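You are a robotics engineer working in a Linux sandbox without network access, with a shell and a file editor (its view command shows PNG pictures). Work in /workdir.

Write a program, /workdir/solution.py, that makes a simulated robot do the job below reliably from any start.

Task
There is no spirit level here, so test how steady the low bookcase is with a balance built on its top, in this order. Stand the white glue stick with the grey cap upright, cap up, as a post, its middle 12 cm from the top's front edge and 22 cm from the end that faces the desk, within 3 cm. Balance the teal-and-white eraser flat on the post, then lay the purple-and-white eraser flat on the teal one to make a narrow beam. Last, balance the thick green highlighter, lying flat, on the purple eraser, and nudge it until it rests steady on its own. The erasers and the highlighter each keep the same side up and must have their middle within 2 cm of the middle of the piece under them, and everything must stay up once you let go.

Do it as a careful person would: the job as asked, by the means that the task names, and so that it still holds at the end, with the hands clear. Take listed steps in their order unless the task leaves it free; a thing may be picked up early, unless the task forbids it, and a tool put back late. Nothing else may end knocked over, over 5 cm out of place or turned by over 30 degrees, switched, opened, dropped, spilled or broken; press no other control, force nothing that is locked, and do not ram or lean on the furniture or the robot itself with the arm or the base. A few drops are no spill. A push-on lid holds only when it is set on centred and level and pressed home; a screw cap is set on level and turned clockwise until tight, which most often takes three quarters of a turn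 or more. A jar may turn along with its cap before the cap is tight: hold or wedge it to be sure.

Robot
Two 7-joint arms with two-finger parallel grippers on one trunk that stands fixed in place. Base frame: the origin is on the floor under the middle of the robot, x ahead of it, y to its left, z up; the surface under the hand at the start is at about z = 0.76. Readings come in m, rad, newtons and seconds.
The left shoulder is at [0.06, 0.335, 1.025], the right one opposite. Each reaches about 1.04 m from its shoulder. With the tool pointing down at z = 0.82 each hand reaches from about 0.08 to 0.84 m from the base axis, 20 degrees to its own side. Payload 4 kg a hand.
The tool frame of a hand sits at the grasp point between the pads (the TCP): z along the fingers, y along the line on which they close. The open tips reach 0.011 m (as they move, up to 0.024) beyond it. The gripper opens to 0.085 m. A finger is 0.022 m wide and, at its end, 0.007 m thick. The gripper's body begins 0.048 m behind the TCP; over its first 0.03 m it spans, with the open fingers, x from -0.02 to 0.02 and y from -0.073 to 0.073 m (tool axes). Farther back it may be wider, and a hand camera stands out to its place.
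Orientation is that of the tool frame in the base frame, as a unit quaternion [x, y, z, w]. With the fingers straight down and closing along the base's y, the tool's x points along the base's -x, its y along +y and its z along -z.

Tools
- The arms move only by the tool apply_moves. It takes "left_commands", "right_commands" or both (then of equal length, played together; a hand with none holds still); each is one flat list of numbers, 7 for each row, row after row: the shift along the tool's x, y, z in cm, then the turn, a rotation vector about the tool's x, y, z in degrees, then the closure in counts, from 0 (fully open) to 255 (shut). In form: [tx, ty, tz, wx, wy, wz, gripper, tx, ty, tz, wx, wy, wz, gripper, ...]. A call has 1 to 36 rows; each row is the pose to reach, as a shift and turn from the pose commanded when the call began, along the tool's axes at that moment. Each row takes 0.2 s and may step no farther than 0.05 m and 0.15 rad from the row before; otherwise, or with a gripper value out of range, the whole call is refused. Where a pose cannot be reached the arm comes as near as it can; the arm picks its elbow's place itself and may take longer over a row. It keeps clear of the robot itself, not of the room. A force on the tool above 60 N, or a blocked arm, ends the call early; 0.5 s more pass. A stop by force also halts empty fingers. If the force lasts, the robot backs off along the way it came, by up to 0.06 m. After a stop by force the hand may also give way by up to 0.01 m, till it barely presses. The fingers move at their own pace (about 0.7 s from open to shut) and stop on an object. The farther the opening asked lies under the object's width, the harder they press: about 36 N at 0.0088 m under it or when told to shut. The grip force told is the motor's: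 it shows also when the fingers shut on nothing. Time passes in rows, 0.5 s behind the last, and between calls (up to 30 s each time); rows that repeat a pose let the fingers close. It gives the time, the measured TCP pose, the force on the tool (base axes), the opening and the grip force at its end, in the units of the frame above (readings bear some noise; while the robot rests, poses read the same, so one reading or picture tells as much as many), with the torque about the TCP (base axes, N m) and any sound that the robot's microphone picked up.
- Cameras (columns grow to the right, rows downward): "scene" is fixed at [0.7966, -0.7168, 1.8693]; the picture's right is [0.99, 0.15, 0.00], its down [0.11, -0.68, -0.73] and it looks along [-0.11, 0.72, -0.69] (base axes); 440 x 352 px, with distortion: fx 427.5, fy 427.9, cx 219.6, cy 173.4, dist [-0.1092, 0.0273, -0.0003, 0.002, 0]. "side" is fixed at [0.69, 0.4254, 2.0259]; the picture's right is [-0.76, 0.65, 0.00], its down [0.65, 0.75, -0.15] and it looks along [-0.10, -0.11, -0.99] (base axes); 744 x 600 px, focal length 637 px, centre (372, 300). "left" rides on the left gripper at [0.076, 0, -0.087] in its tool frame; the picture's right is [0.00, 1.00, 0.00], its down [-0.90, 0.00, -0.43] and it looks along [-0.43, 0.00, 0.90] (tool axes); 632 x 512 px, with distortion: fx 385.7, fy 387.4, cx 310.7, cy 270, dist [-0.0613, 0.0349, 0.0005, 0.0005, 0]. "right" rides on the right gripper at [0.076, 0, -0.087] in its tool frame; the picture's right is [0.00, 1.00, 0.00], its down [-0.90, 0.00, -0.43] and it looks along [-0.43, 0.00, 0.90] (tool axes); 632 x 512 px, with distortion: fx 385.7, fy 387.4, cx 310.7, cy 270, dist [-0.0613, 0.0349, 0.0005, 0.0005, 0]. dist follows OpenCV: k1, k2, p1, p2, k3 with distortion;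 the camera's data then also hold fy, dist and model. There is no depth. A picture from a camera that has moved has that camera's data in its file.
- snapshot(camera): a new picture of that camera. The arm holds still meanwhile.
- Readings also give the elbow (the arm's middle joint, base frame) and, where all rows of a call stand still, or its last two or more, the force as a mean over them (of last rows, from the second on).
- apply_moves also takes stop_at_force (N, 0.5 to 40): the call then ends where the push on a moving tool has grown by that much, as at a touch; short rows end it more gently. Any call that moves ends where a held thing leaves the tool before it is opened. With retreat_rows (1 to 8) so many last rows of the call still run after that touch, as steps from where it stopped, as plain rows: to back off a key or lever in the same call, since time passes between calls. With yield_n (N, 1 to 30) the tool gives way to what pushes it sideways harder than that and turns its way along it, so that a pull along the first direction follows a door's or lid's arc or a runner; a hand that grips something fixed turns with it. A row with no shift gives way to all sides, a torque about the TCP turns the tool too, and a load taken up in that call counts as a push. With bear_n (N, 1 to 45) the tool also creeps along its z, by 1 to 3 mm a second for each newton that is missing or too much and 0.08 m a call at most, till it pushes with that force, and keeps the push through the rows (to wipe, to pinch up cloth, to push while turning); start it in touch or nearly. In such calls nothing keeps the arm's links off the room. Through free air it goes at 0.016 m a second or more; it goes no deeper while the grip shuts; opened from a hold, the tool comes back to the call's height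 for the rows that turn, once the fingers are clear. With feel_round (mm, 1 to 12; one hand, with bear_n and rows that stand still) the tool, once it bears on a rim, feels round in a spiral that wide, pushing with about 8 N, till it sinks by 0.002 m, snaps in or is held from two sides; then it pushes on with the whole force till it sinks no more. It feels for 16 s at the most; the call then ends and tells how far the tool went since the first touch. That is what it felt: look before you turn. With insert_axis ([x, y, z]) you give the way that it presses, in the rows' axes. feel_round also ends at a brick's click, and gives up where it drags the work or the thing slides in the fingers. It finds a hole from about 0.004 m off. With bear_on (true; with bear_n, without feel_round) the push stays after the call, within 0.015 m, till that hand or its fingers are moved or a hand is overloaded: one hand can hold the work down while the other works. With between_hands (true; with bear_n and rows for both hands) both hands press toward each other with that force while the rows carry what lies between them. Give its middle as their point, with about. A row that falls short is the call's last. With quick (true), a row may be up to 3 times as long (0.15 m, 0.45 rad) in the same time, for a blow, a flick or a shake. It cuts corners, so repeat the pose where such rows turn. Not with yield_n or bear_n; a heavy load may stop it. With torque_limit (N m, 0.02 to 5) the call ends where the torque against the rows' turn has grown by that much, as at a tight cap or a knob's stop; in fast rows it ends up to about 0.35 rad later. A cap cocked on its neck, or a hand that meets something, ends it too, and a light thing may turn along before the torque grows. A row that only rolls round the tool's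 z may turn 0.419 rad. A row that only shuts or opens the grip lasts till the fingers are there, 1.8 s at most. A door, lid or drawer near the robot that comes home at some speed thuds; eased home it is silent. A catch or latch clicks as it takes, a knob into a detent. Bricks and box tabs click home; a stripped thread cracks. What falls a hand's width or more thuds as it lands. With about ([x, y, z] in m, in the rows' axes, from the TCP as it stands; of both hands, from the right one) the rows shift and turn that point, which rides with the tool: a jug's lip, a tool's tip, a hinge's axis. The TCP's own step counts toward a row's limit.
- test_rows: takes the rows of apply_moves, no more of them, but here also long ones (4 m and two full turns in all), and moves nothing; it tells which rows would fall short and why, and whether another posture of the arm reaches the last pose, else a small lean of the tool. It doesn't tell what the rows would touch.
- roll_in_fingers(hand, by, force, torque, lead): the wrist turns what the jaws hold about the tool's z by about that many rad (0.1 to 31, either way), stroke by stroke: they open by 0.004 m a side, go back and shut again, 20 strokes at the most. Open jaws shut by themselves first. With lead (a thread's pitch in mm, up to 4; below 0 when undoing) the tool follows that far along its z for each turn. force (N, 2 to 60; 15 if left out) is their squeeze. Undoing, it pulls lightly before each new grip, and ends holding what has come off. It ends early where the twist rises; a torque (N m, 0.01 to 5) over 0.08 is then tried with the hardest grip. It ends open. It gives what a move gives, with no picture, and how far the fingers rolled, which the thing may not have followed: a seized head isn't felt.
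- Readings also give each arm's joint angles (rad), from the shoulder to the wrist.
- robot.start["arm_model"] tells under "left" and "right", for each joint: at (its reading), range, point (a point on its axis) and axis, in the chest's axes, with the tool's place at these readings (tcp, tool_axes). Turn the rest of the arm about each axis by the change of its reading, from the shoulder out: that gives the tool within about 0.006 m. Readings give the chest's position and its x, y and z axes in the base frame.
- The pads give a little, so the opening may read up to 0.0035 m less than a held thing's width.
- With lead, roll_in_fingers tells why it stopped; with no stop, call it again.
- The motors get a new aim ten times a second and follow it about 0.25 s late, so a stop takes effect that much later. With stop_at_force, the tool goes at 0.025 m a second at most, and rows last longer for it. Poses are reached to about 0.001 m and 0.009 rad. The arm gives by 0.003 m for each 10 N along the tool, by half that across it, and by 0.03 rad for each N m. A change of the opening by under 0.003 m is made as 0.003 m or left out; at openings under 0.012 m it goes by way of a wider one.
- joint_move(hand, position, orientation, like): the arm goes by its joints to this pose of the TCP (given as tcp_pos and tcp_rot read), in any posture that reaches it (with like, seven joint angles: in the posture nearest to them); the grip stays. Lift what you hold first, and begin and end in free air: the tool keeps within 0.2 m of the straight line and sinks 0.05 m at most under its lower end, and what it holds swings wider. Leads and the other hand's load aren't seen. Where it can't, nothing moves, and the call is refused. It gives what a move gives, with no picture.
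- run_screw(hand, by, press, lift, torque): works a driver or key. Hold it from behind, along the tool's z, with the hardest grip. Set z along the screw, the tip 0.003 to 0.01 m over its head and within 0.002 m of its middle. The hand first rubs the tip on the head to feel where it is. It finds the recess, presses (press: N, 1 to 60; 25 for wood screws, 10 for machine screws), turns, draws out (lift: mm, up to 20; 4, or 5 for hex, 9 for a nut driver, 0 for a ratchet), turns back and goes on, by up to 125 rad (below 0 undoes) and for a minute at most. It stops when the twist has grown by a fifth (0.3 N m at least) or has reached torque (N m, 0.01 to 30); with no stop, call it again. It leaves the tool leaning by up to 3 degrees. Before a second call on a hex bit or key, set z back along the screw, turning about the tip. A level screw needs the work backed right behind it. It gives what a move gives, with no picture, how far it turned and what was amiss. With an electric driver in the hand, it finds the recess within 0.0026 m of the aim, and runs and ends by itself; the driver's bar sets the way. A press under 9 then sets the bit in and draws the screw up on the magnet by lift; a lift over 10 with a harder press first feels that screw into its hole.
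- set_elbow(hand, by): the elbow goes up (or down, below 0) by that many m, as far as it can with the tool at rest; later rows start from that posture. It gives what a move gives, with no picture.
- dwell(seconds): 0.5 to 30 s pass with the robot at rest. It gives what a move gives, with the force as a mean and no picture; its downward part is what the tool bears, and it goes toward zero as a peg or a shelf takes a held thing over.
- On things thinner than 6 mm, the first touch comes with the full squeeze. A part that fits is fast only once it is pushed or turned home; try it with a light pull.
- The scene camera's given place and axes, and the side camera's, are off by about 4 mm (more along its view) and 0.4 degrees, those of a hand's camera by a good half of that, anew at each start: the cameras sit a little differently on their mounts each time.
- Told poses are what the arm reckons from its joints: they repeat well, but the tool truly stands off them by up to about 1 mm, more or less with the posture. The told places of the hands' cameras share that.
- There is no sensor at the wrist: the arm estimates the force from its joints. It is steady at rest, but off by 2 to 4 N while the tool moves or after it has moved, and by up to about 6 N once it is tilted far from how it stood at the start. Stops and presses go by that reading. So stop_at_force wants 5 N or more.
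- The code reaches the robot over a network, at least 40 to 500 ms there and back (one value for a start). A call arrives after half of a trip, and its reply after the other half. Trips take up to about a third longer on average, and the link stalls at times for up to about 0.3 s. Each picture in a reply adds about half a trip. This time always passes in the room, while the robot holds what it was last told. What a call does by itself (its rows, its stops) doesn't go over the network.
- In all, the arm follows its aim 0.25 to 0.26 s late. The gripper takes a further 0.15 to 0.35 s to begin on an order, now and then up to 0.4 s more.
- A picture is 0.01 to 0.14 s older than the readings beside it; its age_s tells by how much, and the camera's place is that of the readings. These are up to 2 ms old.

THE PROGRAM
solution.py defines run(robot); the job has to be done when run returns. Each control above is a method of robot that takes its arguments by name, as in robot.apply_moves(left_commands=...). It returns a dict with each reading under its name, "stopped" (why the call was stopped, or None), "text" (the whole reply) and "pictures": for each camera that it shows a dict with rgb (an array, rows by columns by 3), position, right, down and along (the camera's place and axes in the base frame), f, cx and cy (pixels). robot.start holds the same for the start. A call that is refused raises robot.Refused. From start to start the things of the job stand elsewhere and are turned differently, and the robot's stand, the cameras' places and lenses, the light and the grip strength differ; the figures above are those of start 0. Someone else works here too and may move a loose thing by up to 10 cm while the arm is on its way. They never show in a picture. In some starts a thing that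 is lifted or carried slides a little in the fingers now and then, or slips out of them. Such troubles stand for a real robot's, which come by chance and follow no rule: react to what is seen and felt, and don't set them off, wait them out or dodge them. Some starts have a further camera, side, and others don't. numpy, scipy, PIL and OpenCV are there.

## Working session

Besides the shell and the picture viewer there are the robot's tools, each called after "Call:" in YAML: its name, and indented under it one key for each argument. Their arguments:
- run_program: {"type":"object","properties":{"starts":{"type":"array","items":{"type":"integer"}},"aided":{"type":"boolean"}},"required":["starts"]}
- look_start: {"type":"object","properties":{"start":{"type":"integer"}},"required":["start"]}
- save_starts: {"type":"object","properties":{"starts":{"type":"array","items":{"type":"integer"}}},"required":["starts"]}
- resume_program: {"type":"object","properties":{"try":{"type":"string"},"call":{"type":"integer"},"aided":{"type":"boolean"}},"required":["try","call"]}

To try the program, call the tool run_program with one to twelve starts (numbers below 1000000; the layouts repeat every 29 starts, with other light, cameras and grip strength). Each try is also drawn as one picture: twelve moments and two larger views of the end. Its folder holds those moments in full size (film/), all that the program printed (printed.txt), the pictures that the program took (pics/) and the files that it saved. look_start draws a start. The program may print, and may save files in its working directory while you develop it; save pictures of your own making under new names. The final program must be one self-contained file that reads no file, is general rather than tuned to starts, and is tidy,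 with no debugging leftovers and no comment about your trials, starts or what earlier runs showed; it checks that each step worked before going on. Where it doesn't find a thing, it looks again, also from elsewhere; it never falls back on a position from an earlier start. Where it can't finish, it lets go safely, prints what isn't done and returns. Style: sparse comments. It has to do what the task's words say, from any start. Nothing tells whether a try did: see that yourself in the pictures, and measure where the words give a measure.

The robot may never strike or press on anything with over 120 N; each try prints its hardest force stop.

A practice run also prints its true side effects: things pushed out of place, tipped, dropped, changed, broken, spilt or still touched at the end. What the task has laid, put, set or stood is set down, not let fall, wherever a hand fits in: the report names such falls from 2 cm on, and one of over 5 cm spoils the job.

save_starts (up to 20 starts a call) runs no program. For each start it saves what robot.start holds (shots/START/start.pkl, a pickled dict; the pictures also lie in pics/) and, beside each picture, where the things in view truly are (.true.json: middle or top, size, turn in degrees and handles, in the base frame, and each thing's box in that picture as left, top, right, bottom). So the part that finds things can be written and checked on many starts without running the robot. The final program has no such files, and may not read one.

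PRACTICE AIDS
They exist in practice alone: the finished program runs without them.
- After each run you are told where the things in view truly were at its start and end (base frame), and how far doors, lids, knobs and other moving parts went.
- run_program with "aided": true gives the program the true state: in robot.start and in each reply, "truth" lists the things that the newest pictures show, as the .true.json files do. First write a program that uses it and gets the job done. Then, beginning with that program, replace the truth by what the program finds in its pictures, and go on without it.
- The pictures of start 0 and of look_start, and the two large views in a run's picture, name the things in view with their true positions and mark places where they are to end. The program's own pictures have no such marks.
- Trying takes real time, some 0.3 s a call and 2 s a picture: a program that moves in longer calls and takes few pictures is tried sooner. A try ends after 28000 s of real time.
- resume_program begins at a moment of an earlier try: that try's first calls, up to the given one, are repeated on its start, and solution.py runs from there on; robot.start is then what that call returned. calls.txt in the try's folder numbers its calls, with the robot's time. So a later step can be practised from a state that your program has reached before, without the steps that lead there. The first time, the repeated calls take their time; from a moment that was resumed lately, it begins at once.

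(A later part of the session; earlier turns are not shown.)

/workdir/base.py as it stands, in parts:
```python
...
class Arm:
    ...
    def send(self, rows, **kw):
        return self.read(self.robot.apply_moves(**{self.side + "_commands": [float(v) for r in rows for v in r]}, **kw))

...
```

```bash
cd /workdir; cat runs/004_start4/printed.txt | sed "s/'//g; s/\.0,/,/g" | cut -c1-170 | head -90; ls runs/004_start4/pics/*left.png | wc -l
```

```text
over [0.5993 0.2476 1.2202] gap 0.0852 0.0 F [4.1, 1.8, -1.6] None 8.4
    [(glue, [0.919, 0.293, 0.948], -113, 0), (eras, [0.73, 0.38, 0.906], -90, 0), (eras, [0.74, 0.03, 0.906], 0, 0), (high, [0.78, 0.1, 0.908], 0, 0)]
pre glue [0.8538 0.2946 1.044 ] gap 0.0604 0.0 F [2.5, 1.6, -2.0] None 13.5
    [(glue, [0.919, 0.293, 0.948], -113, 0), (eras, [0.73, 0.38, 0.906], -90, 0), (eras, [0.74, 0.03, 0.906], 0, 0), (high, [0.78, 0.1, 0.908], 0, 0)]
at glue [0.913  0.2926 0.9756] gap 0.0604 0.1 F [3.4, -1.3, -1.6] None 17.5
    [(glue, [0.919, 0.293, 0.948], -113, 0), (eras, [0.73, 0.38, 0.906], -90, 0), (eras, [0.74, 0.03, 0.906], 0, 0), (high, [0.78, 0.1, 0.908], 0, 0)]
grip glue [0.9128 0.2924 0.976 ] gap 0.0248 18.8 F [3.2, -1, -1.6] None 21.4
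    [(glue, [0.919, 0.293, 0.949], -113, 0), (eras, [0.73, 0.38, 0.906], -90, 0), (eras, [0.74, 0.03, 0.906], 0, 0), (high, [0.78, 0.1, 0.908], 0, 0)]
carry [0.7967 0.2048 0.9948] gap 0.0248 18.9 F [1.6, -3.1, -1.6] None 26.4
    [(glue, [0.803, 0.205, 0.967], -113, 0), (eras, [0.73, 0.38, 0.906], -90, 0), (eras, [0.74, 0.03, 0.906], 0, 0), (high, [0.78, 0.1, 0.908], 0, 0)]
near [0.7977 0.2045 0.9788] gap 0.0248 18.6 F [1.6, -1.7, -1.4] None 28.5
touch [0.7979 0.2044 0.9761] gap 0.0248 18.2 F [2, -1.8, 0.0] stopped in row 15 (left hand): the force on the tool changed by as much as was asked; the commanded pose now
clock: 32.4
left_tcp_pos: [0.7979, 0.2044, 0.9761]
left_tcp_rot: [0.907, 0, 0.422, -0.001]
left_ft_force: [2, -1.8, 0.0]
left_ft_torque: [0.27, -0.09, 0.31]
left_finger_gap: 0.0248
left_grasp_force: 18.2
left_joint angles: [0.421, 0.672, 0.291, 1.525, 0.255, 0.12, -0.511]
left_elbow: [0.3029, 0.
dwell [0.7979 0.2044 0.9761] gap 0.0248 19.1 F [1.6, -1.7, -0.6] None 33.7
released [0.7979 0.2044 0.9761] gap 0.06 0.0 F [1.8, -1.7, -0.9] None 36.6
    [(glue, [0.804, 0.205, 0.948], -113, 0), (eras, [0.73, 0.38, 0.906], -90, 0), (eras, [0.74, 0.03, 0.906], 0, 0), (high, [0.78, 0.1, 0.908], 0, 0)]
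clear [0.7572 0.2046 1.0362] gap 0.06 0.1 F [4.3, 1, -0.5] None 39.3
    [(glue, [0.804, 0.205, 0.948], -113, 0), (eras, [0.73, 0.38, 0.906], -90, 0), (eras, [0.74, 0.03, 0.906], 0, 0), (high, [0.78, 0.1, 0.908], 0, 0)]
pre teal [0.724  0.3802 0.9628] gap 0.0848 0.1 F [0.2, 0.7, -0.1] None 48.0
    [(glue, [0.804, 0.205, 0.948], -113, 0), (eras, [0.73, 0.38, 0.906], -90, 0), (eras, [0.74, 0.03, 0.906], 0, 0), (high, [0.78, 0.1, 0.908], 0, 0)]
at [0.7251 0.3798 0.9235] gap 0.0848 0.1 F [3.6, 0.1, -1.6] None 51.7
grip teal [0.725  0.38   0.9239] gap 0.062 16.9 F [3.4, 0.1, -1.5] None 54.7
    [(glue, [0.804, 0.205, 0.948], -113, 0), (eras, [0.73, 0.381, 0.906], -90, 0), (eras, [0.74, 0.03, 0.906], 0, 0), (high, [0.78, 0.1, 0.908], 0, 0)]
lifted [0.7237 0.3803 1.0448] gap 0.062 17.7 F [1.1, 0.7, -2.3] None 58.2
    [(glue, [0.804, 0.205, 0.948], -113, 0), (eras, [0.729, 0.381, 1.026], -90, 0), (eras, [0.74, 0.03, 0.906], 0, 0), (high, [0.78, 0.1, 0.908], 0, 0)]
near [0.7983 0.2028 1.0239] gap 0.062 17.4 F [1.9, 1.6, -3.0] None 65.3
    [(glue, [0.804, 0.205, 0.948], -113, 0), (eras, [0.803, 0.206, 1.005], -55, 0), (eras, [0.74, 0.03, 0.906], 0, 0), (high, [0.78, 0.1, 0.908], 0, 0)]
   expect [0.79835305 0.20174617 1.01999013] [ 0.593  0.866  0.52   0.885  0.187  1.028 -0.997]
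touch [0.7982 0.2024 1.0209] gap 0.062 17.6 F [1.5, 0.9, -0.5] stopped in row 22 (left hand): the force on the tool changed by as much as was asked; the commanded pose no
dwell [0.7982 0.2024 1.0209] gap 0.062 17.2 F [1.4, 0.8, -1.0] None 72.4
    [(glue, [0.804, 0.205, 0.949], -113, 0), (eras, [0.803, 0.206, 1.003], -55, 0), (eras, [0.74, 0.03, 0.906], 0, 0), (high, [0.78, 0.1, 0.908], 0, 0)]
backed [0.7982 0.2024 1.0209] gap 0.062 17.2 F [1.4, 0.8, -1.3] None 73.9
released [0.798  0.2022 1.0214] gap 0.0672 0.0 F [0.8, 1, -1.5] None 77.5
    [(glue, [0.804, 0.205, 0.948], -113, 0), (eras, [0.802, 0.206, 1.003], -55, 0), (eras, [0.74, 0.03, 0.906], 0, 0), (high, [0.78, 0.1, 0.908], 0, 0)]
later [0.798  0.2022 1.0214] gap 0.0672 0.0 F [0.9, 0.9, -1.7] None 80.9
    [(glue, [0.804, 0.205, 0.948], -113, 0), (eras, [0.802, 0.206, 1.003], -55, 0), (eras, [0.74, 0.03, 0.906], 0, 0), (high, [0.78, 0.1, 0.908], 0, 0)]
clear [0.7976 0.2026 1.072 ] gap 0.0852 0.0 F [1.3, 0.9, -1.1] None 85.7
    [(glue, [0.804, 0.205, 0.948], -113, 0), (eras, [0.802, 0.206, 1.003], -55, 0), (eras, [0.74, 0.03, 0.906], 0, 0), (high, [0.78, 0.1, 0.908], 0, 0)]
pre purple [0.7319 0.0306 0.9672] gap 0.0524 0.0 F [3.7, 1.9, -0.6] None 93.0
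    [(glue, [0.804, 0.205, 0.948], -113, 0), (eras, [0.802, 0.206, 1.003], -55, 0), (eras, [0.74, 0.03, 0.906], 0, 0), (high, [0.78, 0.1, 0.908], 0, 0)]
at [0.7302 0.0301 0.9275] gap 0.0524 0.0 F [3.9, 1.1, -0.4] None 96.4
grip purple [0.7303 0.0302 0.9275] gap 0.022 16.6 F [3.8, 1.1, -0.5] None 99.8
    [(glue, [0.804, 0.205, 0.948], -113, 0), (eras, [0.802, 0.206, 1.003], -55, 0), (eras, [0.74, 0.03, 0.906], 0, 0), (high, [0.78, 0.1, 0.908], 0, 0)]
lifted [0.7305 0.0306 1.0622] gap 0.022 17.8 F [4, -0.8, -1.3] None 103.6
    [(glue, [0.804, 0.205, 0.948], -113, 0), (eras, [0.802, 0.206, 1.003], -55, 0), (eras, [0.74, 0.031, 1.041], 0, 0), (high, [0.78, 0.1, 0.908], 0, 0)]
near [0.7971 0.2125 1.0396] gap 0.022 17.9 F [2, 1.7, 0.0] None 110.3
    [(glue, [0.804, 0.205, 0.948], -113, 0), (eras, [0.802, 0.206, 1.003], -55, 0), (eras, [0.803, 0.206, 1.018], -55, 0), (high, [0.78, 0.1, 0.908], 0, 0)]
   expect [0.79754131 0.21279582 1.03657131] [-0.264  0.897 -0.555  0.806 -0.141  1.089  0.995]
touch [0.797  0.2126 1.0363] gap 0.022 17.6 F [1.5, 2.5, 2.4] stopped in row 28 (left hand): the force on the tool changed by as much as was asked; the commanded pose now
dwell [0.7971 0.2125 1.0364] gap 0.022 17.8 F [1.5, 2.5, 1.9] None 118.5
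    [(glue, [0.804, 0.205, 0.949], -113, 0), (eras, [0.803, 0.205, 1.003], -55, 0), (eras, [0.803, 0.206, 1.014], -55, 0), (high, [0.78, 0.1, 0.908], 0, 0)]
backed [0.7971 0.2125 1.0364] gap 0.022 17.4 F [1.7, 2.6, 1.9] None 120.1
released [0.7979 0.2119 1.0366] gap 0.0272 0.1 F [1.4, 2.3, 1.0] None 123.7
    [(glue, [0.804, 0.205, 0.948], -113, 0), (eras, [0.803, 0.206, 1.003], -55, 0), (eras, [0.803, 0.206, 1.014], -55, 0), (high, [0.78, 0.1, 0.908], 0, 0)]
later [0.7979 0.2118 1.0366] gap 0.0272 0.1 F [1.3, 2.6, 1.0] None 127.0
    [(glue, [0.804, 0.205, 0.948], -113, 0), (eras, [0.803, 0.206, 1.003], -55, 0), (eras, [0.803, 0.206, 1.014], -55, 0), (high, [0.78, 0.1, 0.908], 0, 0)]
clear [0.7975 0.2122 1.0873] gap 0.0524 0.0 F [2.8, 1.6, -0.5] None 131.6
    [(glue, [0.804, 0.205, 0.948], -113, 0), (eras, [0.803, 0.206, 1.003], -55, 0), (eras, [0.803, 0.206, 1.014], -55, 0), (high, [0.78, 0.1, 0.908], 0, 0)]
pre hl [0.7713 0.1004 0.9685] gap 0.0464 0.1 F [2, 0.3, -0.1] None 139.7
    [(glue, [0.804, 0.205, 0.948], -113, 0), (eras, [0.803, 0.206, 1.003], -55, 0), (eras, [0.803, 0.206, 1.014], -55, 0), (high, [0.78, 0.1, 0.908], 0, 0)]
at [0.7701 0.1003 0.9269] gap 0.0464 0.1 F [1.4, 1, -1.7] None 144.0
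grip hl [0.7701 0.1004 0.9269] gap 0.016 17.2 F [1.4, 1.1, -1.7] None 146.3
    [(glue, [0.804, 0.205, 0.948], -113, 0), (eras, [0.803, 0.206, 1.003], -55, 0), (eras, [0.803, 0.206, 1.014], -55, 0), (high, [0.78, 0.101, 0.909], 0, 2)]
lifted [0.7694 0.0997 1.0738] gap 0.016 17.1 F [1.6, -0.4, -0.8] None 150.2
    [(glue, [0.804, 0.205, 0.948], -113, 0), (eras, [0.803, 0.206, 1.003], -55, 0), (eras, [0.803, 0.206, 1.014], -55, 0), (high, [0.779, 0.1, 1.056], 0, 2)]
near [0.7983 0.2127 1.052 ] gap 0.016 17.6 F [4.6, -1.7, -0.2] None 156.6
    [(glue, [0.804, 0.205, 0.948], -113, 0), (eras, [0.803, 0.206, 1.003], -55, 0), (eras, [0.803, 0.206, 1.014], -55, 0), (high, [0.804, 0.206, 1.034], -55, 2)]
   expect [0.7974628  0.21290795 1.04873443] [-0.269  0.897 -0.581  0.78  -0.12   1.11   0.97 ]
touch [0.7979 0.2128 1.0468] gap 0.016 17.3 F [3.5, -1.6, 3.2] None 164.3
dwell [0.7978 0.2127 1.0468] gap 0.016 17.7 F [3.4, -1.7, 3.2] None 165.7
    [(glue, [0.804, 0.205, 0.948], -113, 0), (eras, [0.802, 0.205, 1.003], -55, 0), (eras, [0.802, 0.206, 1.014], -55, 0), (high, [0.804, 0.205, 1.028], -55, 2)]
backed [0.7977 0.2126 1.0468] gap 0.016 17.8 F [3.5, -1.6, 2.4] None 167.2
released [0.7977 0.2128 1.0444] gap 0.024 0.0 F [3.3, 0.4, 0.9] None 170.7
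    [(glue, [0.804, 0.205, 0.948], -113, 0), (eras, [0.803, 0.205, 1.003], -55, 0), (eras, [0.808, 0.209, 1.014], -58, 0), (high, [0.804, 0.206, 1.028], -55, 0)]
later [0.7977 0.2128 1.0445] gap 0.024 0.1 F [3.2, 0.2, 1.1] None 174.0
    [(glue, [0.804, 0.205, 0.948], -113, 0), (eras, [0.803, 0.205, 1.003], -55, 0), (eras, [0.808, 0.209, 1.014], -58, 0), (high, [0.804, 0.206, 1.029], -55, 0)]
clear [0.7978 0.2123 1.0948] gap 0.0468 0.1 F [2.7, 3, -0.4] None 179.2
    [(glue, [0.804, 0.205, 0.948], -113, 0), (eras, [0.803, 0.205, 1.003], -55, 0), (eras, [0.808, 0.209, 1.014], -58, 0), (high, [0.804, 0.206, 1.029], -55, 0)]
side [0.6594 0.2002 1.0596] gap 0.0468 0.0 F [4.5, -1.2, 0.2] None 183.3
    [(glue, [0.804, 0.205, 0.948], -113, 0), (eras, [0.803, 0.205, 1.003], -55, 0), (eras, [0.808, 0.209, 1.014], -58, 0), (high, [0.804, 0.206, 1.029], -55, 0)]
end [0.6598 0.2003 1.0596] gap 0.0468 0.0 F [4.5, -1.2, 0.1] None 204.7
    [(glue, [0.804, 0.205, 0.948], -113, 0), (eras, [0.803, 0.205, 1.003], -55, 0), (eras, [0.808, 0.209, 1.014], -58, 0), (high, [0.804, 0.206, 1.029], -55, 0)]
34
```

```bash
cd /workdir; cat > lm.py <<'E'
import sys,pickle,cv2,numpy as np
run,cols,w=sys.argv[1],int(sys.argv[2]),int(sys.argv[3])
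log=pickle.load(open(run+'/log.pkl','rb'))
ims=[]
for i in map(int,sys.argv[4:]):
    tag,c,r=log[i]
    im=cv2.resize(r['pictures'][c]['rgb'][...,::-1].copy(),(w,int(w*.81)),interpolation=cv2.INTER_AREA)
    cv2.putText(im,f'{i} {tag}',(3,14),0,0.5,(0,255,255),1); ims.append(im)
while len(ims)%cols: ims.append(np.zeros_like(ims[0]))
cv2.imwrite('v/a.png',np.vstack([np.hstack(ims[i:i+cols]) for i in range(0,len(ims),cols)]))
print([(i,l[0]) for i,l in enumerate(log)] if len(sys.argv)<6 else '')
E
python3 lm.py runs/004_start4 4 470 1 3 6 7 8 10 14 16 18 22 24 26 28 29 30 31
```

```text
(no output)
```

View /workdir/v/a.png

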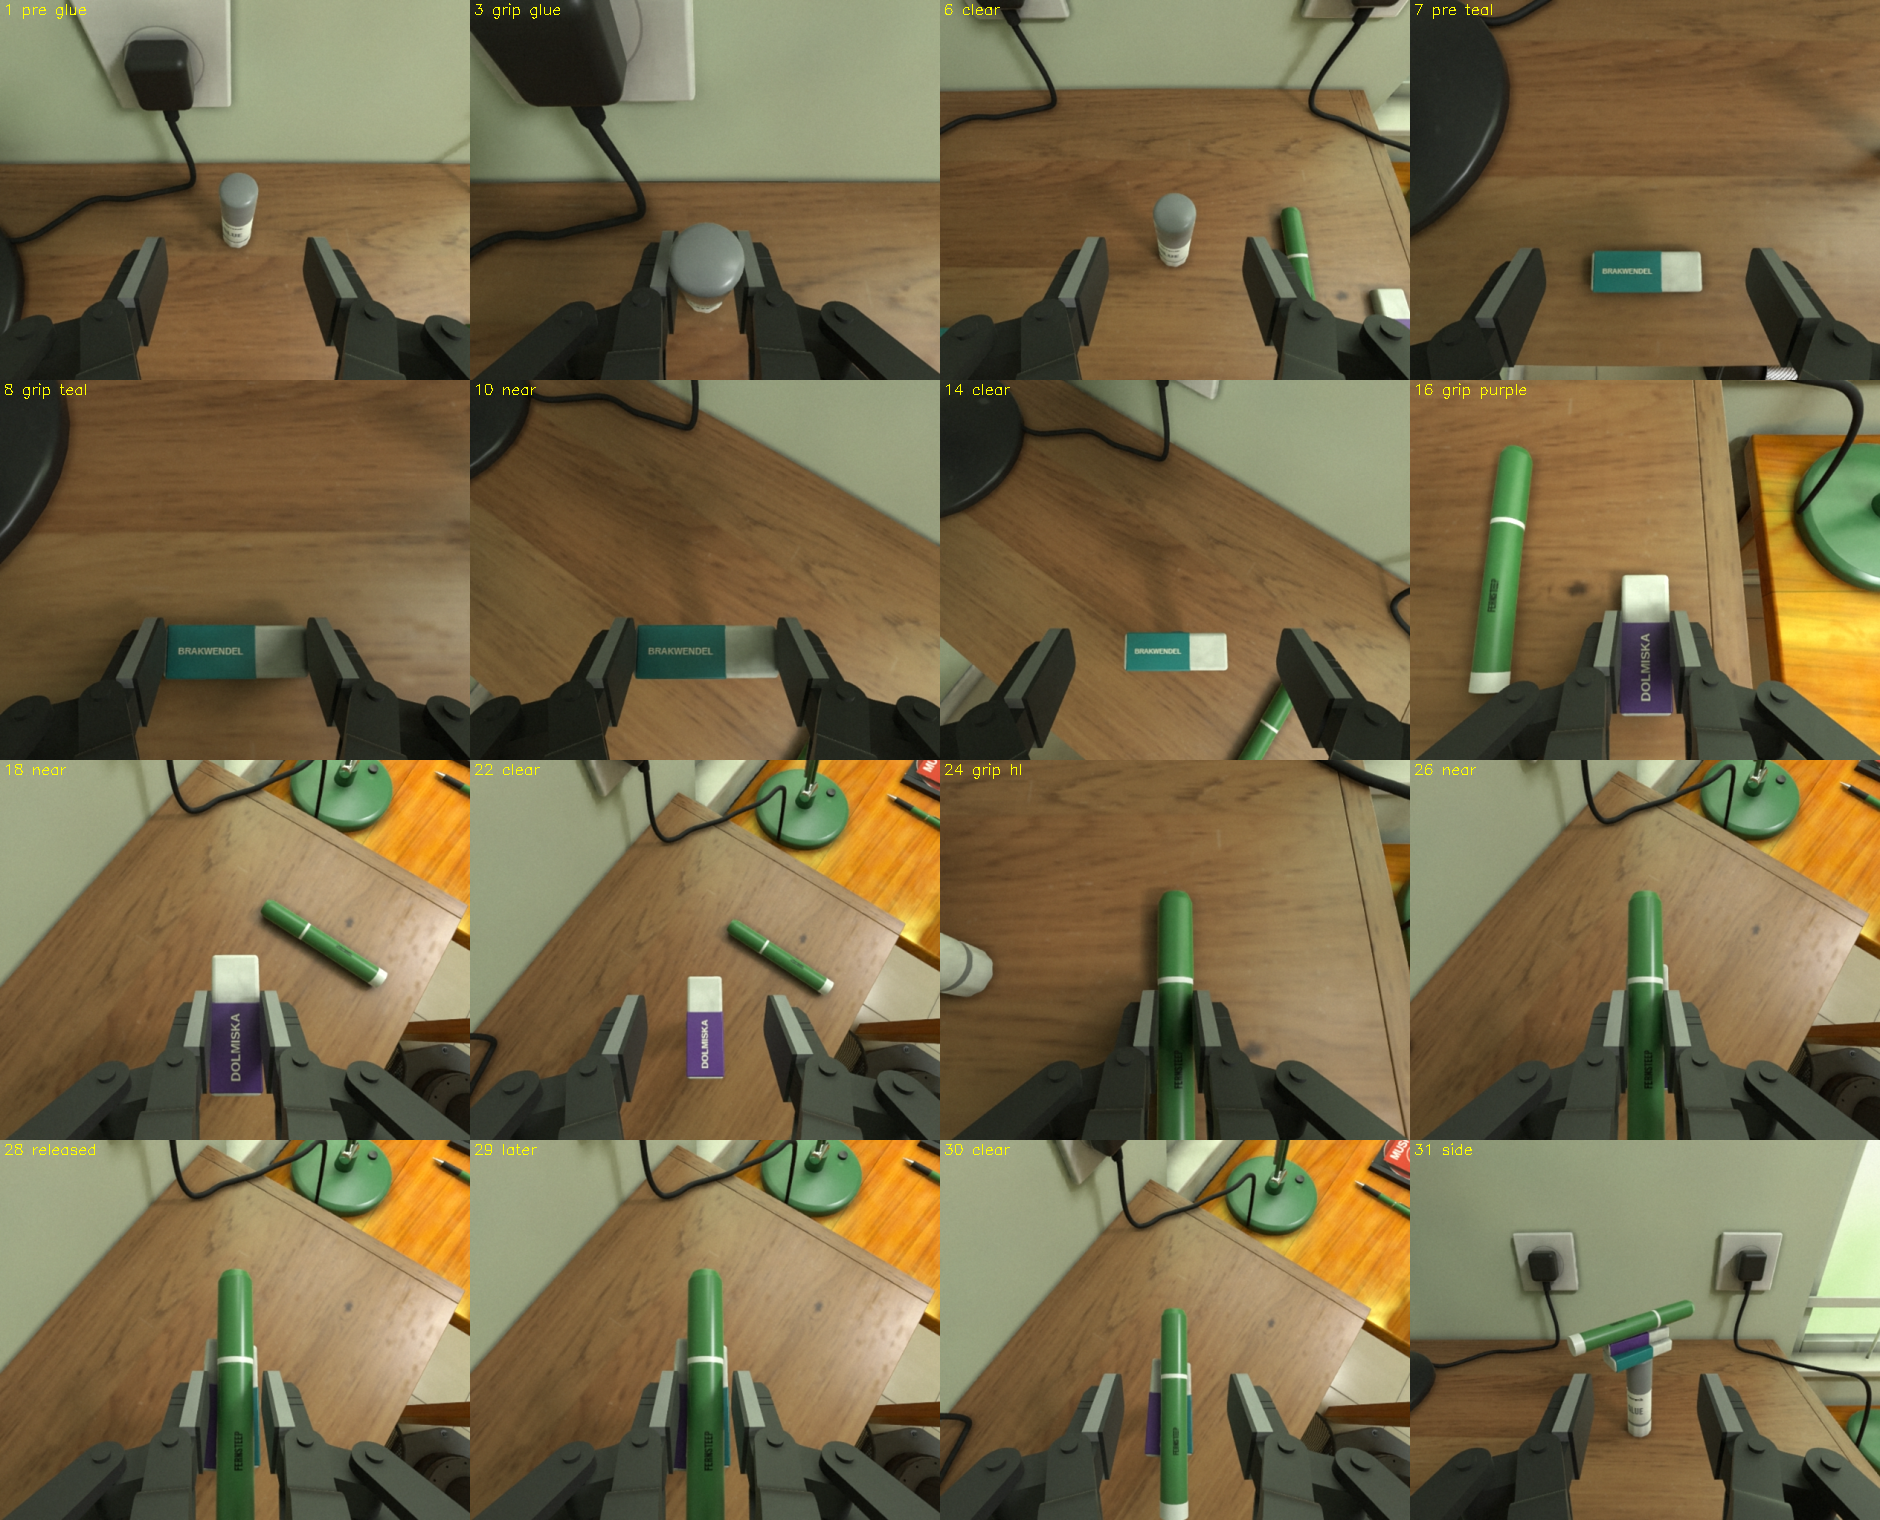

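```bash
cd /workdir; cat base.py > solution.py; cat >> solution.py <<'E'

rad = np.radians
UP = np.array([0, 0, 1.0])
def counts(gap): return float(np.clip(255 * (1 - gap / 0.0853), 0, 255))
def tip(gap): return 0.011 + np.sqrt(0.05716**2 - (gap / 2 - 0.0049)**2) - 0.04303
def low(gap, t): return tip(gap) * np.cos(t) + 0.011 * np.sin(t)

def run(robot):
    L = Arm(robot, 'left')
    L.grip = counts(0.018)
    def step(d, n=1):
        d = L.rot.T @ np.array(d)
        L.send([[*(100 * d), 0, 0, 0, L.grip]] * n)
        print(np.round((L.pos - p0) * 1000, 1), np.round(np.degrees(Rot.from_matrix(L.rot @ r0.T).as_rotvec()), 2), L.reply['left_ft_force'], L.reply['left_ft_torque'], L.gap)
    p0, r0 = L.pos.copy(), L.rot.copy()
    print(p0)
    for k in range(14): step([0, 0, -0.0005])
    print('up')
    for k in range(8): step([0, 0, 0.0005])
    print('side')
    for k in range(6): step([0.0005, 0, 0])
    for k in range(6): step([-0.0005, 0, 0])
    d = L.rot.T @ -UP
    r = L.send([[*(100 * d * 0.0005 * k), 0, 0, 0, L.grip] for k in range(1, 20)], stop_at_force=5)
    print(r['text'])
    step([0, 0, 0]);  step([0, 0, 0.0005]);  step([0, 0, 0.0005]); step([0, 0, 0.0005]); step([0, 0, 0.0005])
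    print(robot.test_rows(left_commands=[20, 0, 20, 0, 0, 0, L.grip]))
E
grep -n "" runs/004_start4/calls.txt | sed -n 50,66p; grep -n touch runs/004_start4/printed.txt | head -1 | cut -c60-
```

```text
50:50 89.0 s apply_moves
51:51 91.2 s apply_moves
52:52 93.0 s apply_moves
53:53 93.4 s snapshot
54:54 95.4 s apply_moves
55:55 96.4 s apply_moves
56:56 99.8 s apply_moves
57:57 100.2 s snapshot
58:58 103.6 s apply_moves
59:59 103.9 s snapshot
60:60 107.6 s apply_moves
61:61 109.2 s apply_moves
62:62 110.3 s apply_moves
63:63 110.6 s snapshot
64:64 117.2 s apply_moves
65:65 118.5 s dwell
66:66 118.9 s snapshot
8, 0.0] stopped in row 15 (left hand): the force on the tool changed by as much as was asked; the commanded pose now lies on the row's line, as far along as the tool got 32.4
```

Call:
resume_program:
  try: "004_start4"
  call: 62
  aided: true

```text
start 4: the program ran to its end; ended at 154 s after 41 calls; force stops 0; side effects: eraser is still touched; picture: runs/005_start4/film.png
truly, at the start (base frame, m): glue stick middle [0.919, 0.293, 0.948], turned -113.0 degrees; low bookcase top top [0.838, 0.37, 0.9], turned -90.0 degrees; eraser middle [0.73, 0.38, 0.906], turned -90.0 degrees; eraser middle [0.74, 0.03, 0.906], turned 0.0 degrees; highlighter middle [0.78, 0.1, 0.908], turned 0.0 degrees; mug middle [0.53, -0.2, 0.807], turned -50.0 degrees
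truly, at the end (base frame, m): glue stick middle [0.804, 0.205, 0.948], turned -113.0 degrees; low bookcase top top [0.838, 0.37, 0.9], turned -90.0 degrees; eraser middle [0.803, 0.205, 1.003], turned -55.0 degrees; eraser middle [0.803, 0.205, 1.016], turned -55.0 degrees; highlighter middle [0.78, 0.1, 0.908], turned 0.0 degrees; desk fan plug middle [0.988, 0.34, 1.03], turned -90.0 degrees; desk lamp plug middle [0.988, 0.05, 1.03], turned -90.0 degrees; desk fan cord middle [0.954, 0.397, 0.922]; desk lamp cord middle [0.923, -0.041, 0.893]; paperback middle [0.802, 0.346, 0.728], turned -90.0 degrees; paperback middle [0.802, 0.384, 0.735], turned -90.0 degrees; paperback middle [0.802, 0.42, 0.739], turned -90.0 degrees; desk fan middle [0.845, 0.58, 1.099], turned -90.0 degrees; desk fan speed dial middle [0.775, 0.58, 0.947], turned to 0.0 degrees (shut 0.0, open 120.0); paperback middle [0.802, 0.453, 0.737], turned -90.0 degrees; desk fan vanes middle [0.803, 0.58, 1.165], turned to 0.0 degrees (shut 0.0, open 180.0)
truly, parts that move: desk fan vanes turns from 0 (shut) to 180 (open) degrees: 0 at the start, 0 to 0 on the way, 0 at the end; desk fan speed dial turns from 0 (shut) to 120 (open) degrees: 0 at the start, 0 to 0 on the way, 0 at the end; desk lamp switch slides from 0 (shut) to 2 (open) mm: -0 at the start, -0 to -0 on the way, -0 at the end
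0.0 rad; no clear posture reaches the last pose from here)', 'truth': [{'name': 'glue stick', 'centre': [0.804, 0.205, 0.948], 'size': [0.025, 0.024, 0.097], 'yaw': -113.0, 'tilt': 0, 'foot_top_z': [0.9, 0.997]}, {'name': 'low bookcase top', 'top': [0.838, 0.37, 0.9], 'size': [0.77, 0.31], 'yaw': -90.0}, {'name': 'eraser', 'centre': [0.803, 0.205, 1.003], 'size': [0.062, 0.022, 0.012], 'yaw': -55.0, 'tilt': 0, 'foot_top_z': [0.997, 1.009]}, {'name': 'eraser', 'centre': [0.803, 0.205, 1.016], 'size': [0.062, 0.022, 0.012], 'yaw': -55.0, 'tilt': 0, 'foot_top_z': [1.01, 1.022]}, {'name': 'highlighter', 'centre': [0.78, 0.1, 0.908], 'size': [0.122, 0.017, 0.017], 'yaw': 0.0, 'tilt': 0, 'foot_top_z': [0.9, 0.917]}, {'name': 'desk fan plug', 'centre': [0.988, 0.34, 1.03], 'size': [0.036, 0.04, 0.043], 'yaw': -90.0, 'tilt': 90, 'foot_top_z': [1.01, 1.05]}, {'name': 'desk lamp plug', 'centre': [0.988, 0.05, 1.03], 'size': [0.036, 0.04, 0.043], 'yaw': -90.0, 'tilt': 90, 'foot_top_z': [1.01, 1.05]}, {'name': 'desk fan cord', 'centre': [0.954, 0.397, 0.922], 'corners': [[0.978, 0.342, 0.986], [0.91, 0.51, 0.912], [0.91, 0.51, 0.912], [0.97, 0.333, 0.922]], 'top_z': 1.0}, {'name': 'desk lamp cord', 'centre': [0.923, -0.041, 0.893], 'corners': [[0.976, 0.054, 0.951], [0.97, 0.055, 0.915], [0.878, -0.135, 0.77], [0.883, -0.134, 0.806]], 'top_z': 1.0}, {'name': 'paperback', 'centre': [0.802, 0.346, 0.728], 'size': [0.038, 0.142, 0.197], 'yaw': -90.0, 'tilt': 0, 'foot_top_z': [0.629, 0.826]}, {'name': 'paperback', 'centre': [0.802, 0.384, 0.735], 'size': [0.032, 0.159, 0.211], 'yaw': -90.0, 'tilt': 0, 'foot_top_z': [0.629, 0.84]}, {'name': 'paperback', 'centre': [0.802, 0.42, 0.739], 'size': [0.033, 0.157, 0.219], 'yaw': -90.0, 'tilt': 0, 'foot_top_z': [0.629, 0.849]}, {'name': 'desk fan',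 'centre': [0.845, 0.58, 1.099], 'size': [0.268, 0.22, 0.399], 'yaw': -90.0, 'tilt': 0, 'foot_top_z': [0.9, 1.299], 'handles': [[0.84, 0.58, 1.037]]}, {'name': 'desk fan speed dial', 'centre': [0.775, 0.58, 0.947], 'handles': [[0.775, 0.58, 0.946]], 'moves': 'turns', 'axis': [0.0, 0.0, -1.0], 'pivot': [0.775, 0.58, 0.936], 'now': 0.0, 'shut_open': [0.0, 120.0]}, {'name': 'paperback', 'centre': [0.802, 0.453, 0.737], 'size': [0.028, 0.131, 0.215], 'yaw': -90.0, 'tilt': 0, 'foot_top_z': [0.629, 0.844]}, {'name': 'desk fan vanes', 'centre': [0.803, 0.58, 1.165], 'moves': 'turns', 'axis': [1.0, 0.0, 0.0], 'pivot': [0.83, 0.58, 1.165], 'now': 0.0, 'shut_open': [0.0, 180.0]}], 'pictures': {}}
```

```bash
cd /workdir; cut -c1-260 runs/005_start4/printed.txt | grep -v '^right\|^chest'
```

```text
[0.7971 0.2126 1.0395]
[ 0.  -0.1  0.5] [-0.13 -0.17  0.13] [2.0, 1.7, 0.0] [-0.26, 0.08, -0.09] 0.022
[ 0.1 -0.3 -0.8] [-0.13 -0.17  0.13] [1.9, 1.9, 0.2] [-0.3, 0.05, -0.21] 0.022
[ 0.1 -0.3 -0.7] [-0.13 -0.17  0.13] [1.8, 1.8, 0.1] [-0.3, 0.04, -0.19] 0.022
[-0.1  0.  -1.7] [-0.13 -0.17  0.13] [2.1, 1.6, 0.3] [-0.33, 0.01, -0.13] 0.022
[-0.1  0.  -1.8] [-0.13 -0.17  0.13] [2.2, 1.6, 0.4] [-0.33, 0.04, -0.13] 0.022
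[ 0.2 -0.3 -2.6] [-0.13 -0.17  0.13] [1.9, 1.5, 0.7] [-0.19, 0.07, -0.15] 0.022
[ 0.2 -0.3 -2.7] [-0.13 -0.17  0.13] [2.0, 1.6, 0.7] [-0.21, 0.07, -0.17] 0.022
[ 0.8 -0.8 -3.3] [-0.13 -0.17  0.13] [2.5, 1.1, 1.0] [-0.33, 0.16, -0.15] 0.022
[ 0.7 -0.7 -3.4] [-0.13 -0.17  0.13] [2.3, 1.1, 1.4] [-0.34, 0.14, -0.14] 0.022
[ 0.6 -0.7 -3.4] [-0.13 -0.17  0.13] [2.4, 1.1, 2.3] [-0.35, 0.13, -0.14] 0.022
[ 0.6 -0.6 -3.4] [-0.13 -0.17  0.13] [2.5, 1.1, 2.7] [-0.36, 0.13, -0.15] 0.022
[ 0.6 -0.6 -3.5] [-0.18 -0.27  0.15] [2.4, 1.2, 3.7] [-0.38, 0.14, -0.15] 0.022
[ 0.6 -0.6 -3.5] [-0.18 -0.27  0.15] [2.5, 1.2, 3.7] [-0.37, 0.16, -0.16] 0.022
[ 0.6 -0.6 -3.5] [-0.2 -0.3  0.1] [2.3, 1.2, 4.7] [-0.36, 0.16, -0.15] 0.022
up
[ 0.7 -0.6 -3.5] [-0.2 -0.3  0.1] [2.3, 1.3, 4.6] [-0.37, 0.15, -0.15] 0.022
[ 0.7 -0.6 -3.5] [-0.18 -0.27  0.15] [2.4, 1.1, 3.8] [-0.35, 0.14, -0.15] 0.022
[ 0.7 -0.6 -3.5] [-0.18 -0.27  0.15] [2.5, 1.3, 3.9] [-0.37, 0.15, -0.16] 0.022
[ 0.6 -0.6 -3.4] [-0.13 -0.17  0.13] [2.6, 1.3, 2.8] [-0.4, 0.12, -0.16] 0.022
[ 0.6 -0.6 -3.5] [-0.13 -0.17  0.13] [2.6, 1.2, 3.0] [-0.39, 0.15, -0.17] 0.022
[ 0.6 -0.5 -3.4] [-0.08 -0.08  0.11] [2.7, 1.2, 1.6] [-0.37, 0.13, -0.16] 0.022
[ 0.6 -0.5 -3.3] [-0.08 -0.08  0.11] [2.5, 1.1, 1.0] [-0.35, 0.14, -0.15] 0.022
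[ 0.6 -0.5 -2.5] [ 0.01 -0.13  0.15] [2.4, 1.1, -0.2] [-0.29, 0.13, -0.21] 0.022
side
[ 0.7 -0.6 -2.2] [-0.08 -0.08  0.11] [2.4, 1.3, -0.2] [-0.31, 0.13, -0.22] 0.022
[ 0.7 -0.5 -2.2] [-0.08 -0.08  0.11] [2.5, 1.4, -0.2] [-0.33, 0.14, -0.23] 0.022
[ 1.8 -1.  -2.4] [ 0.01 -0.13  0.15] [1.1, 1.0, -0.3] [-0.21, 0.06, -0.21] 0.022
[ 2.1 -0.2 -2.5] [-0.08 -0.08  0.11] [0.9, 1.3, -0.4] [-0.2, -0.19, -0.07] 0.022
[ 2.9 -0.7 -2.8] [ 0.01 -0.13  0.15] [0.9, 1.8, -1.1] [-0.43, -0.08, -0.11] 0.022
[ 2.8 -0.6 -2.5] [-0.08 -0.08  0.11] [0.9, 1.9, -1.0] [-0.45, -0.09, -0.11] 0.022
[ 2.8 -0.6 -2.6] [-0.08 -0.08  0.11] [0.9, 1.9, -1.1] [-0.44, -0.09, -0.12] 0.022
[ 2.8 -0.6 -2.6] [-0.08 -0.08  0.11] [0.9, 2.0, -1.1] [-0.45, -0.09, -0.11] 0.022
[ 2.  -0.2 -2.6] [-0.08 -0.08  0.11] [0.5, 1.5, -1.4] [-0.44, -0.12, -0.1] 0.022
[ 2.1 -0.3 -2.9] [-0.08 -0.08  0.11] [0.6, 1.3, -1.6] [-0.43, -0.11, -0.1] 0.022
[ 0.5 -0.2 -2.5] [-0.08 -0.08  0.11] [1.6, 2.0, -1.2] [-0.49, 0.06, -0.27] 0.022
[ 0.6 -0.2 -2.9] [-0.08 -0.08  0.11] [1.5, 2.0, -1.2] [-0.49, 0.05, -0.27] 0.022
clock: 148.7
left_tcp_pos: [0.7979, 0.2119, 1.0365]
left_tcp_rot: [0.833, -0.436, 0.301, 0.158]
left_ft_force: [1.8, 1.7, -0.2]
left_ft_torque: [-0.41, -0.1, -0.1]
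left_finger_gap: 0.022
left_grasp_force: 17.8
left_joint angles: [-0.264, 0.901, -0.555, 0.812, -0.143, 1.08, 0.997]
left_elbow: [0.3749, 0.4212, 1.2891]
left joints allow a turn about the tool's z of: [2.269, -4.363]
stopped in row 13 (left hand): the force on the tool changed by as much as was asked; the commanded pose now lies on the row's line, as far along as the tool got
[ 0.8 -0.8 -2.9] [-0.08 -0.08  0.11] [1.7, 1.8, -0.7] [-0.43, -0.1, -0.11] 0.022
[ 0.9 -0.8 -2.9] [-0.08 -0.08  0.11] [1.9, 1.8, -0.8] [-0.43, -0.08, -0.13] 0.022
[ 0.6 -0.7 -2.7] [ 0.01 -0.13  0.15] [1.8, 1.1, -1.6] [-0.34, -0.07, -0.16] 0.022
[ 0.7 -0.7 -2.4] [-0.08 -0.08  0.11] [1.7, 1.2, -1.6] [-0.35, -0.08, -0.16] 0.022
[ 0.7 -0.5 -1.4] [-0.08 -0.08  0.11] [1.6, 0.8, -1.1] [-0.28, -0.01, -0.15] 0.022
{'stopped': None, 'text': 'left hand would fall short: row 1 (row 1: joint 4 at its end (1 is at the shoulder); short by 0.161 m and 0.0 rad; no clear posture reaches the last pose from here)', 'left hand would fall short': 'row 1 (row 1: joint 4 at its end (1
```

```bash
cd /workdir; cat > solution.py <<'E'
import pickle
import numpy as np
from scipy.spatial.transform import Rotation as Rot
rad = np.radians
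UP = np.array([0, 0, 1.0])
def counts(gap): return float(np.clip(255 * (1 - gap / 0.0853), 0, 255))
def tip(gap): return 0.011 + np.sqrt(0.05716**2 - (gap / 2 - 0.0049)**2) - 0.04303
def low(gap, t): return tip(gap) * np.cos(t) + 0.011 * np.sin(t)
def H(a): return np.array([np.cos(a), np.sin(a), 0])

def tool_axes(azimuth, tilt):
    h = H(azimuth)
    z = np.sin(tilt) * h - np.cos(tilt) * UP
    x = np.cos(tilt) * h + np.sin(tilt) * UP
    return np.column_stack([x, np.cross(z, x), z])

class Arm:
    def __init__(self, robot, side):
        self.robot, self.side = robot, side
        self.grip = 0
        self.hook = lambda r: None
        self.read(robot.start)
        self.aim, self.aim_rot = self.pos.copy(), self.rot.copy()

    def read(self, reply):
        self.reply = reply
        s = self.side
        self.pos = np.array(reply[s + "_tcp_pos"], float)
        self.rot = Rot.from_quat(reply[s + "_tcp_rot"]).as_matrix()
        self.gap = reply[s + "_finger_gap"]
        self.force = np.array(reply[s + "_ft_force"])
        self.joints = np.array(reply[s + "_joint angles"])
        self.hook(reply)
        return reply

    def send(self, rows, **kw):
        r = self.read(self.robot.apply_moves(**{self.side + "_commands": [float(v) for r in rows for v in r]}, **kw))
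        if r['stopped']:
            print('STOP', r['stopped'])
            self.aim, self.aim_rot = self.pos.copy(), self.rot.copy()
        else:
            e = np.array(rows[-1])
            self.aim = self.aim + self.aim_rot @ e[:3] / 100
            self.aim_rot = self.aim_rot @ Rot.from_rotvec(np.radians(e[3:6])).as_matrix()
            if np.linalg.norm(self.aim - self.pos) > 0.004: print('OFF', self.aim, self.pos, r['text'].split('\n')[-1])
        return r

    def go(self, pos, rot=None, step=0.03, turn=0.12, **kw):
        rot = self.aim_rot if rot is None else rot
        d = self.aim_rot.T @ (np.array(pos) - self.aim)
        w = Rot.from_matrix(self.aim_rot.T @ rot).as_rotvec()
        n = int(min(36, max(1, np.ceil(max(np.linalg.norm(d) / step, np.linalg.norm(w) / turn)))))
        return self.send([[*(100 * d * k / n), *np.degrees(w * k / n), self.grip] for k in range(1, n + 1)], **kw)

    def roll(self, a):
        n = int(np.ceil(abs(a) / 0.3))
        return self.send([[0, 0, 0, 0, 0, np.degrees(a * k / n), self.grip] for k in range(1, n + 1)])

    def jaws(self, g, n=1):
        g0, self.grip = self.grip, g
        return self.send([[0, 0, 0, 0, 0, 0, g0 + (g - g0) * k / n] for k in range(1, n + 1)])

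def run(robot):
    log = []
    try: job(robot, log)
    finally: pickle.dump(log, open('log.pkl', 'wb'))

def job(robot, log):
    L, R = Arm(robot, 'left'), Arm(robot, 'right')
    T = {'teal': dict(centre=[0.73, 0.38, 0.906]), 'purple': dict(centre=[0.74, 0.03, 0.906])}
    state = {'held': None, 'rel': None, 'tag': ''}
    def hook(r):
        new = {}
        er = [t for t in r['truth'] if t['name'] == 'eraser']
        if len(er) == 2: new['teal'], new['purple'] = er
        elif len(er) == 1:
            new[min(('teal', 'purple'), key=lambda n: np.linalg.norm(np.subtract(T[n]['centre'], er[0]['centre'])))] = er[0]
        for t in r['truth']:
            if t['name'] == 'glue stick': new['glue'] = t
            if t['name'] == 'highlighter': new['hl'] = t
        for n, t in new.items():
            if n == state['held']:
                rel = np.r_[1000 * L.rot.T @ (t['centre'] - L.pos), t['tilt']]
                if state['rel'] is not None and np.abs(rel - state['rel']).max() > 1.6: print('SLIDE', n, state['tag'], r['clock'], np.round(state['rel'], 1), np.round(rel, 1), t['centre'], t['yaw'], L.gap); state['rel'] = rel
                if state['rel'] is None: state['rel'] = rel
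            elif n in T and np.linalg.norm(np.subtract(T[n]['centre'], t['centre'])) > 0.0025:
                print('MOVED', n, state['tag'], r['clock'], T[n]['centre'], t['centre'], t['yaw'], t['tilt'], 'tcp', L.pos)
            T[n] = t
    L.hook = hook; hook(robot.start)
    def snap(tag, cams=('left',)):
        state['tag'] = tag
        for c in cams:
            r = L.read(robot.snapshot(camera=c))
            r['T'] = dict(T)
            log.append((tag, c, r))
    def settle(zmin):
        hist = [(L.pos[2], L.force[2])]
        while L.aim[2] > zmin:
            L.go(L.aim - 0.001 * UP)
            hist.append((L.pos[2], L.force[2]))
            if len(hist) > 2 and hist[-3][0] - L.pos[2] < 0.0006 and L.force[2] - hist[-3][1] > 1.0: break
        z = L.pos[2]
        L.go(L.aim + UP * max(0, z - L.aim[2] - 0.0005))
        return z, [(round(1000 * (a - z), 1), b) for a, b in hist[-5:]]
    R.go([0.30, -0.22, 1.22])
    L.roll(-np.pi)
    L.go([0.58, 0.25, 1.24], tool_axes(0, rad(55))); snap('A')
    L.go([0.60, 0.12, 1.20], tool_axes(rad(30), rad(50))); snap('B')
    L.go([0.62, 0.33, 1.20], tool_axes(rad(-30), rad(45))); snap('C')
    L.go([0.72, 0.15, 1.15], tool_axes(rad(-15), rad(38))); snap('D')
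    goal = np.array([0.803, 0.205, 0.9])
    top = 0.9
    for name, w, h in (('glue', 0.025, 0.097), ('teal', 0.022, 0.0118), ('purple', 0.022, 0.0118), ('hl', 0.0165, 0.017)):
        for attempt in range(3):
            L.go(np.r_[L.aim[:2], max(1.09, L.aim[2])])
            for look in range(4):
                c = np.array(T[name]['centre']); yaw = rad(T[name]['yaw'])
                radial = np.arctan2(c[1] - 0.335, c[0] - 0.06)
                if name == 'glue':
                    if T[name]['tilt'] > 20: print('FALLEN'); return
                    a0, t = radial + (rad(15) if c[1] > 0.33 else 0), rad(50 if c[0] < 0.9 else 55)
                    a1, width = 0, w
                    p = c + [0, 0, 0.022] - 0.008 * tool_axes(a0, t)[:, 2]
                    pre = p - 0.04 * H(a0) + 0.065 * UP
                else:
                    t = rad(40)
                    ks = range(4) if name != 'hl' else (0, 2)
                    k = min(ks, key=lambda k: abs((yaw + k * np.pi / 2 - radial + np.pi) % (2 * np.pi) - np.pi))
                    a0 = (yaw + k * np.pi / 2 + np.pi) % (2 * np.pi) - np.pi
                    width = 0.062 if k % 2 else w
                    a1 = rad(35) if k % 2 or name == 'hl' else rad(-55)
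                    off = tip(width) * np.sin(t) - 0.011 * np.cos(t) + 0.002
                    p = np.array([*c[:2], 0.9 + low(width, t) + (0.003 if name == 'hl' else 0.002)]) - off * H(a0)
                    pre = p + 0.05 * UP
                L.jaws(counts(min(0.0853, width + 0.03)))
                state['tag'] = 'to ' + name
                if look: L.go(np.r_[L.aim[:2], 1.09])
                L.go(np.r_[pre[:2], 1.09], tool_axes(a0, t)); snap('above ' + name)
                if np.linalg.norm(T[name]['centre'] - c) > 0.003: continue
                L.go(pre); snap('pre ' + name)
                if np.linalg.norm(T[name]['centre'] - c) > 0.003: continue
                L.go(p, step=0.008); snap('at ' + name)
                if np.linalg.norm(T[name]['centre'] - c) < 0.003: break
            L.jaws(counts(width - 0.005), 6); state.update(held=name, rel=None); snap('grip ' + name)
            print(name, 'gap', L.gap, L.reply['left_grasp_force'], 'tilt', T[name]['tilt'], 'joints', L.joints)
            lift = top - 0.9 + 0.025
            r = L.go(p + lift * UP, step=0.012); snap('lifted ' + name)
            if L.gap > width - 0.003 and not r['stopped']:
                rz = Rot.from_rotvec((a1 - a0) * UP).as_matrix()
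                q = goal + rz @ (p - [c[0], c[1], 0.9]) + (top - 0.9) * UP
                r = L.go(q + 0.025 * UP, tool_axes(a1, t), step=0.015, turn=0.08); snap('carried ' + name)
            if L.gap > width - 0.003 and not r['stopped']:
                e = (goal if name == 'glue' else np.array(T['glue']['centre'])) - T[name]['centre']
                q = L.aim + [e[0], e[1], top - T[name]['foot_top_z'][0]]
                r = L.go(q + 0.003 * UP, step=0.006); snap('near ' + name)
            if L.gap < width - 0.003 or r['stopped']:
                print('LOST', name, T[name], L.gap); state['held'] = None
                snap('lost ' + name, ('left', 'scene')); continue
            z, hist = settle(q[2] - 0.006)
            print('  touch at', round(1000 * (z - q[2]), 1), hist)
            snap('down ' + name); state['held'] = None
            L.jaws(counts(width + 0.006), 10); snap('released ' + name)
            print('  sank', round(1000 * (L.pos[2] - z), 1), T[name]['centre'], T[name]['yaw'], T[name]['tilt'])
            L.jaws(counts(min(0.0853, width + 0.03)), 4)
            L.go(L.aim + ([-0.04, 0, 0.065] if name == 'glue' else [0, 0, 0.05]), step=0.01); snap('clear ' + name)
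            break
        top += h
    L.go([0.68, 0.20, 1.10], tool_axes(0, rad(70))); snap('side')
    L.read(robot.dwell(seconds=10)); snap('end')
    print('END', {n: (t['centre'], t['yaw'], t['tilt']) for n, t in T.items()})
E
cp solution.py aided1.py
```

```text
(no output)
```

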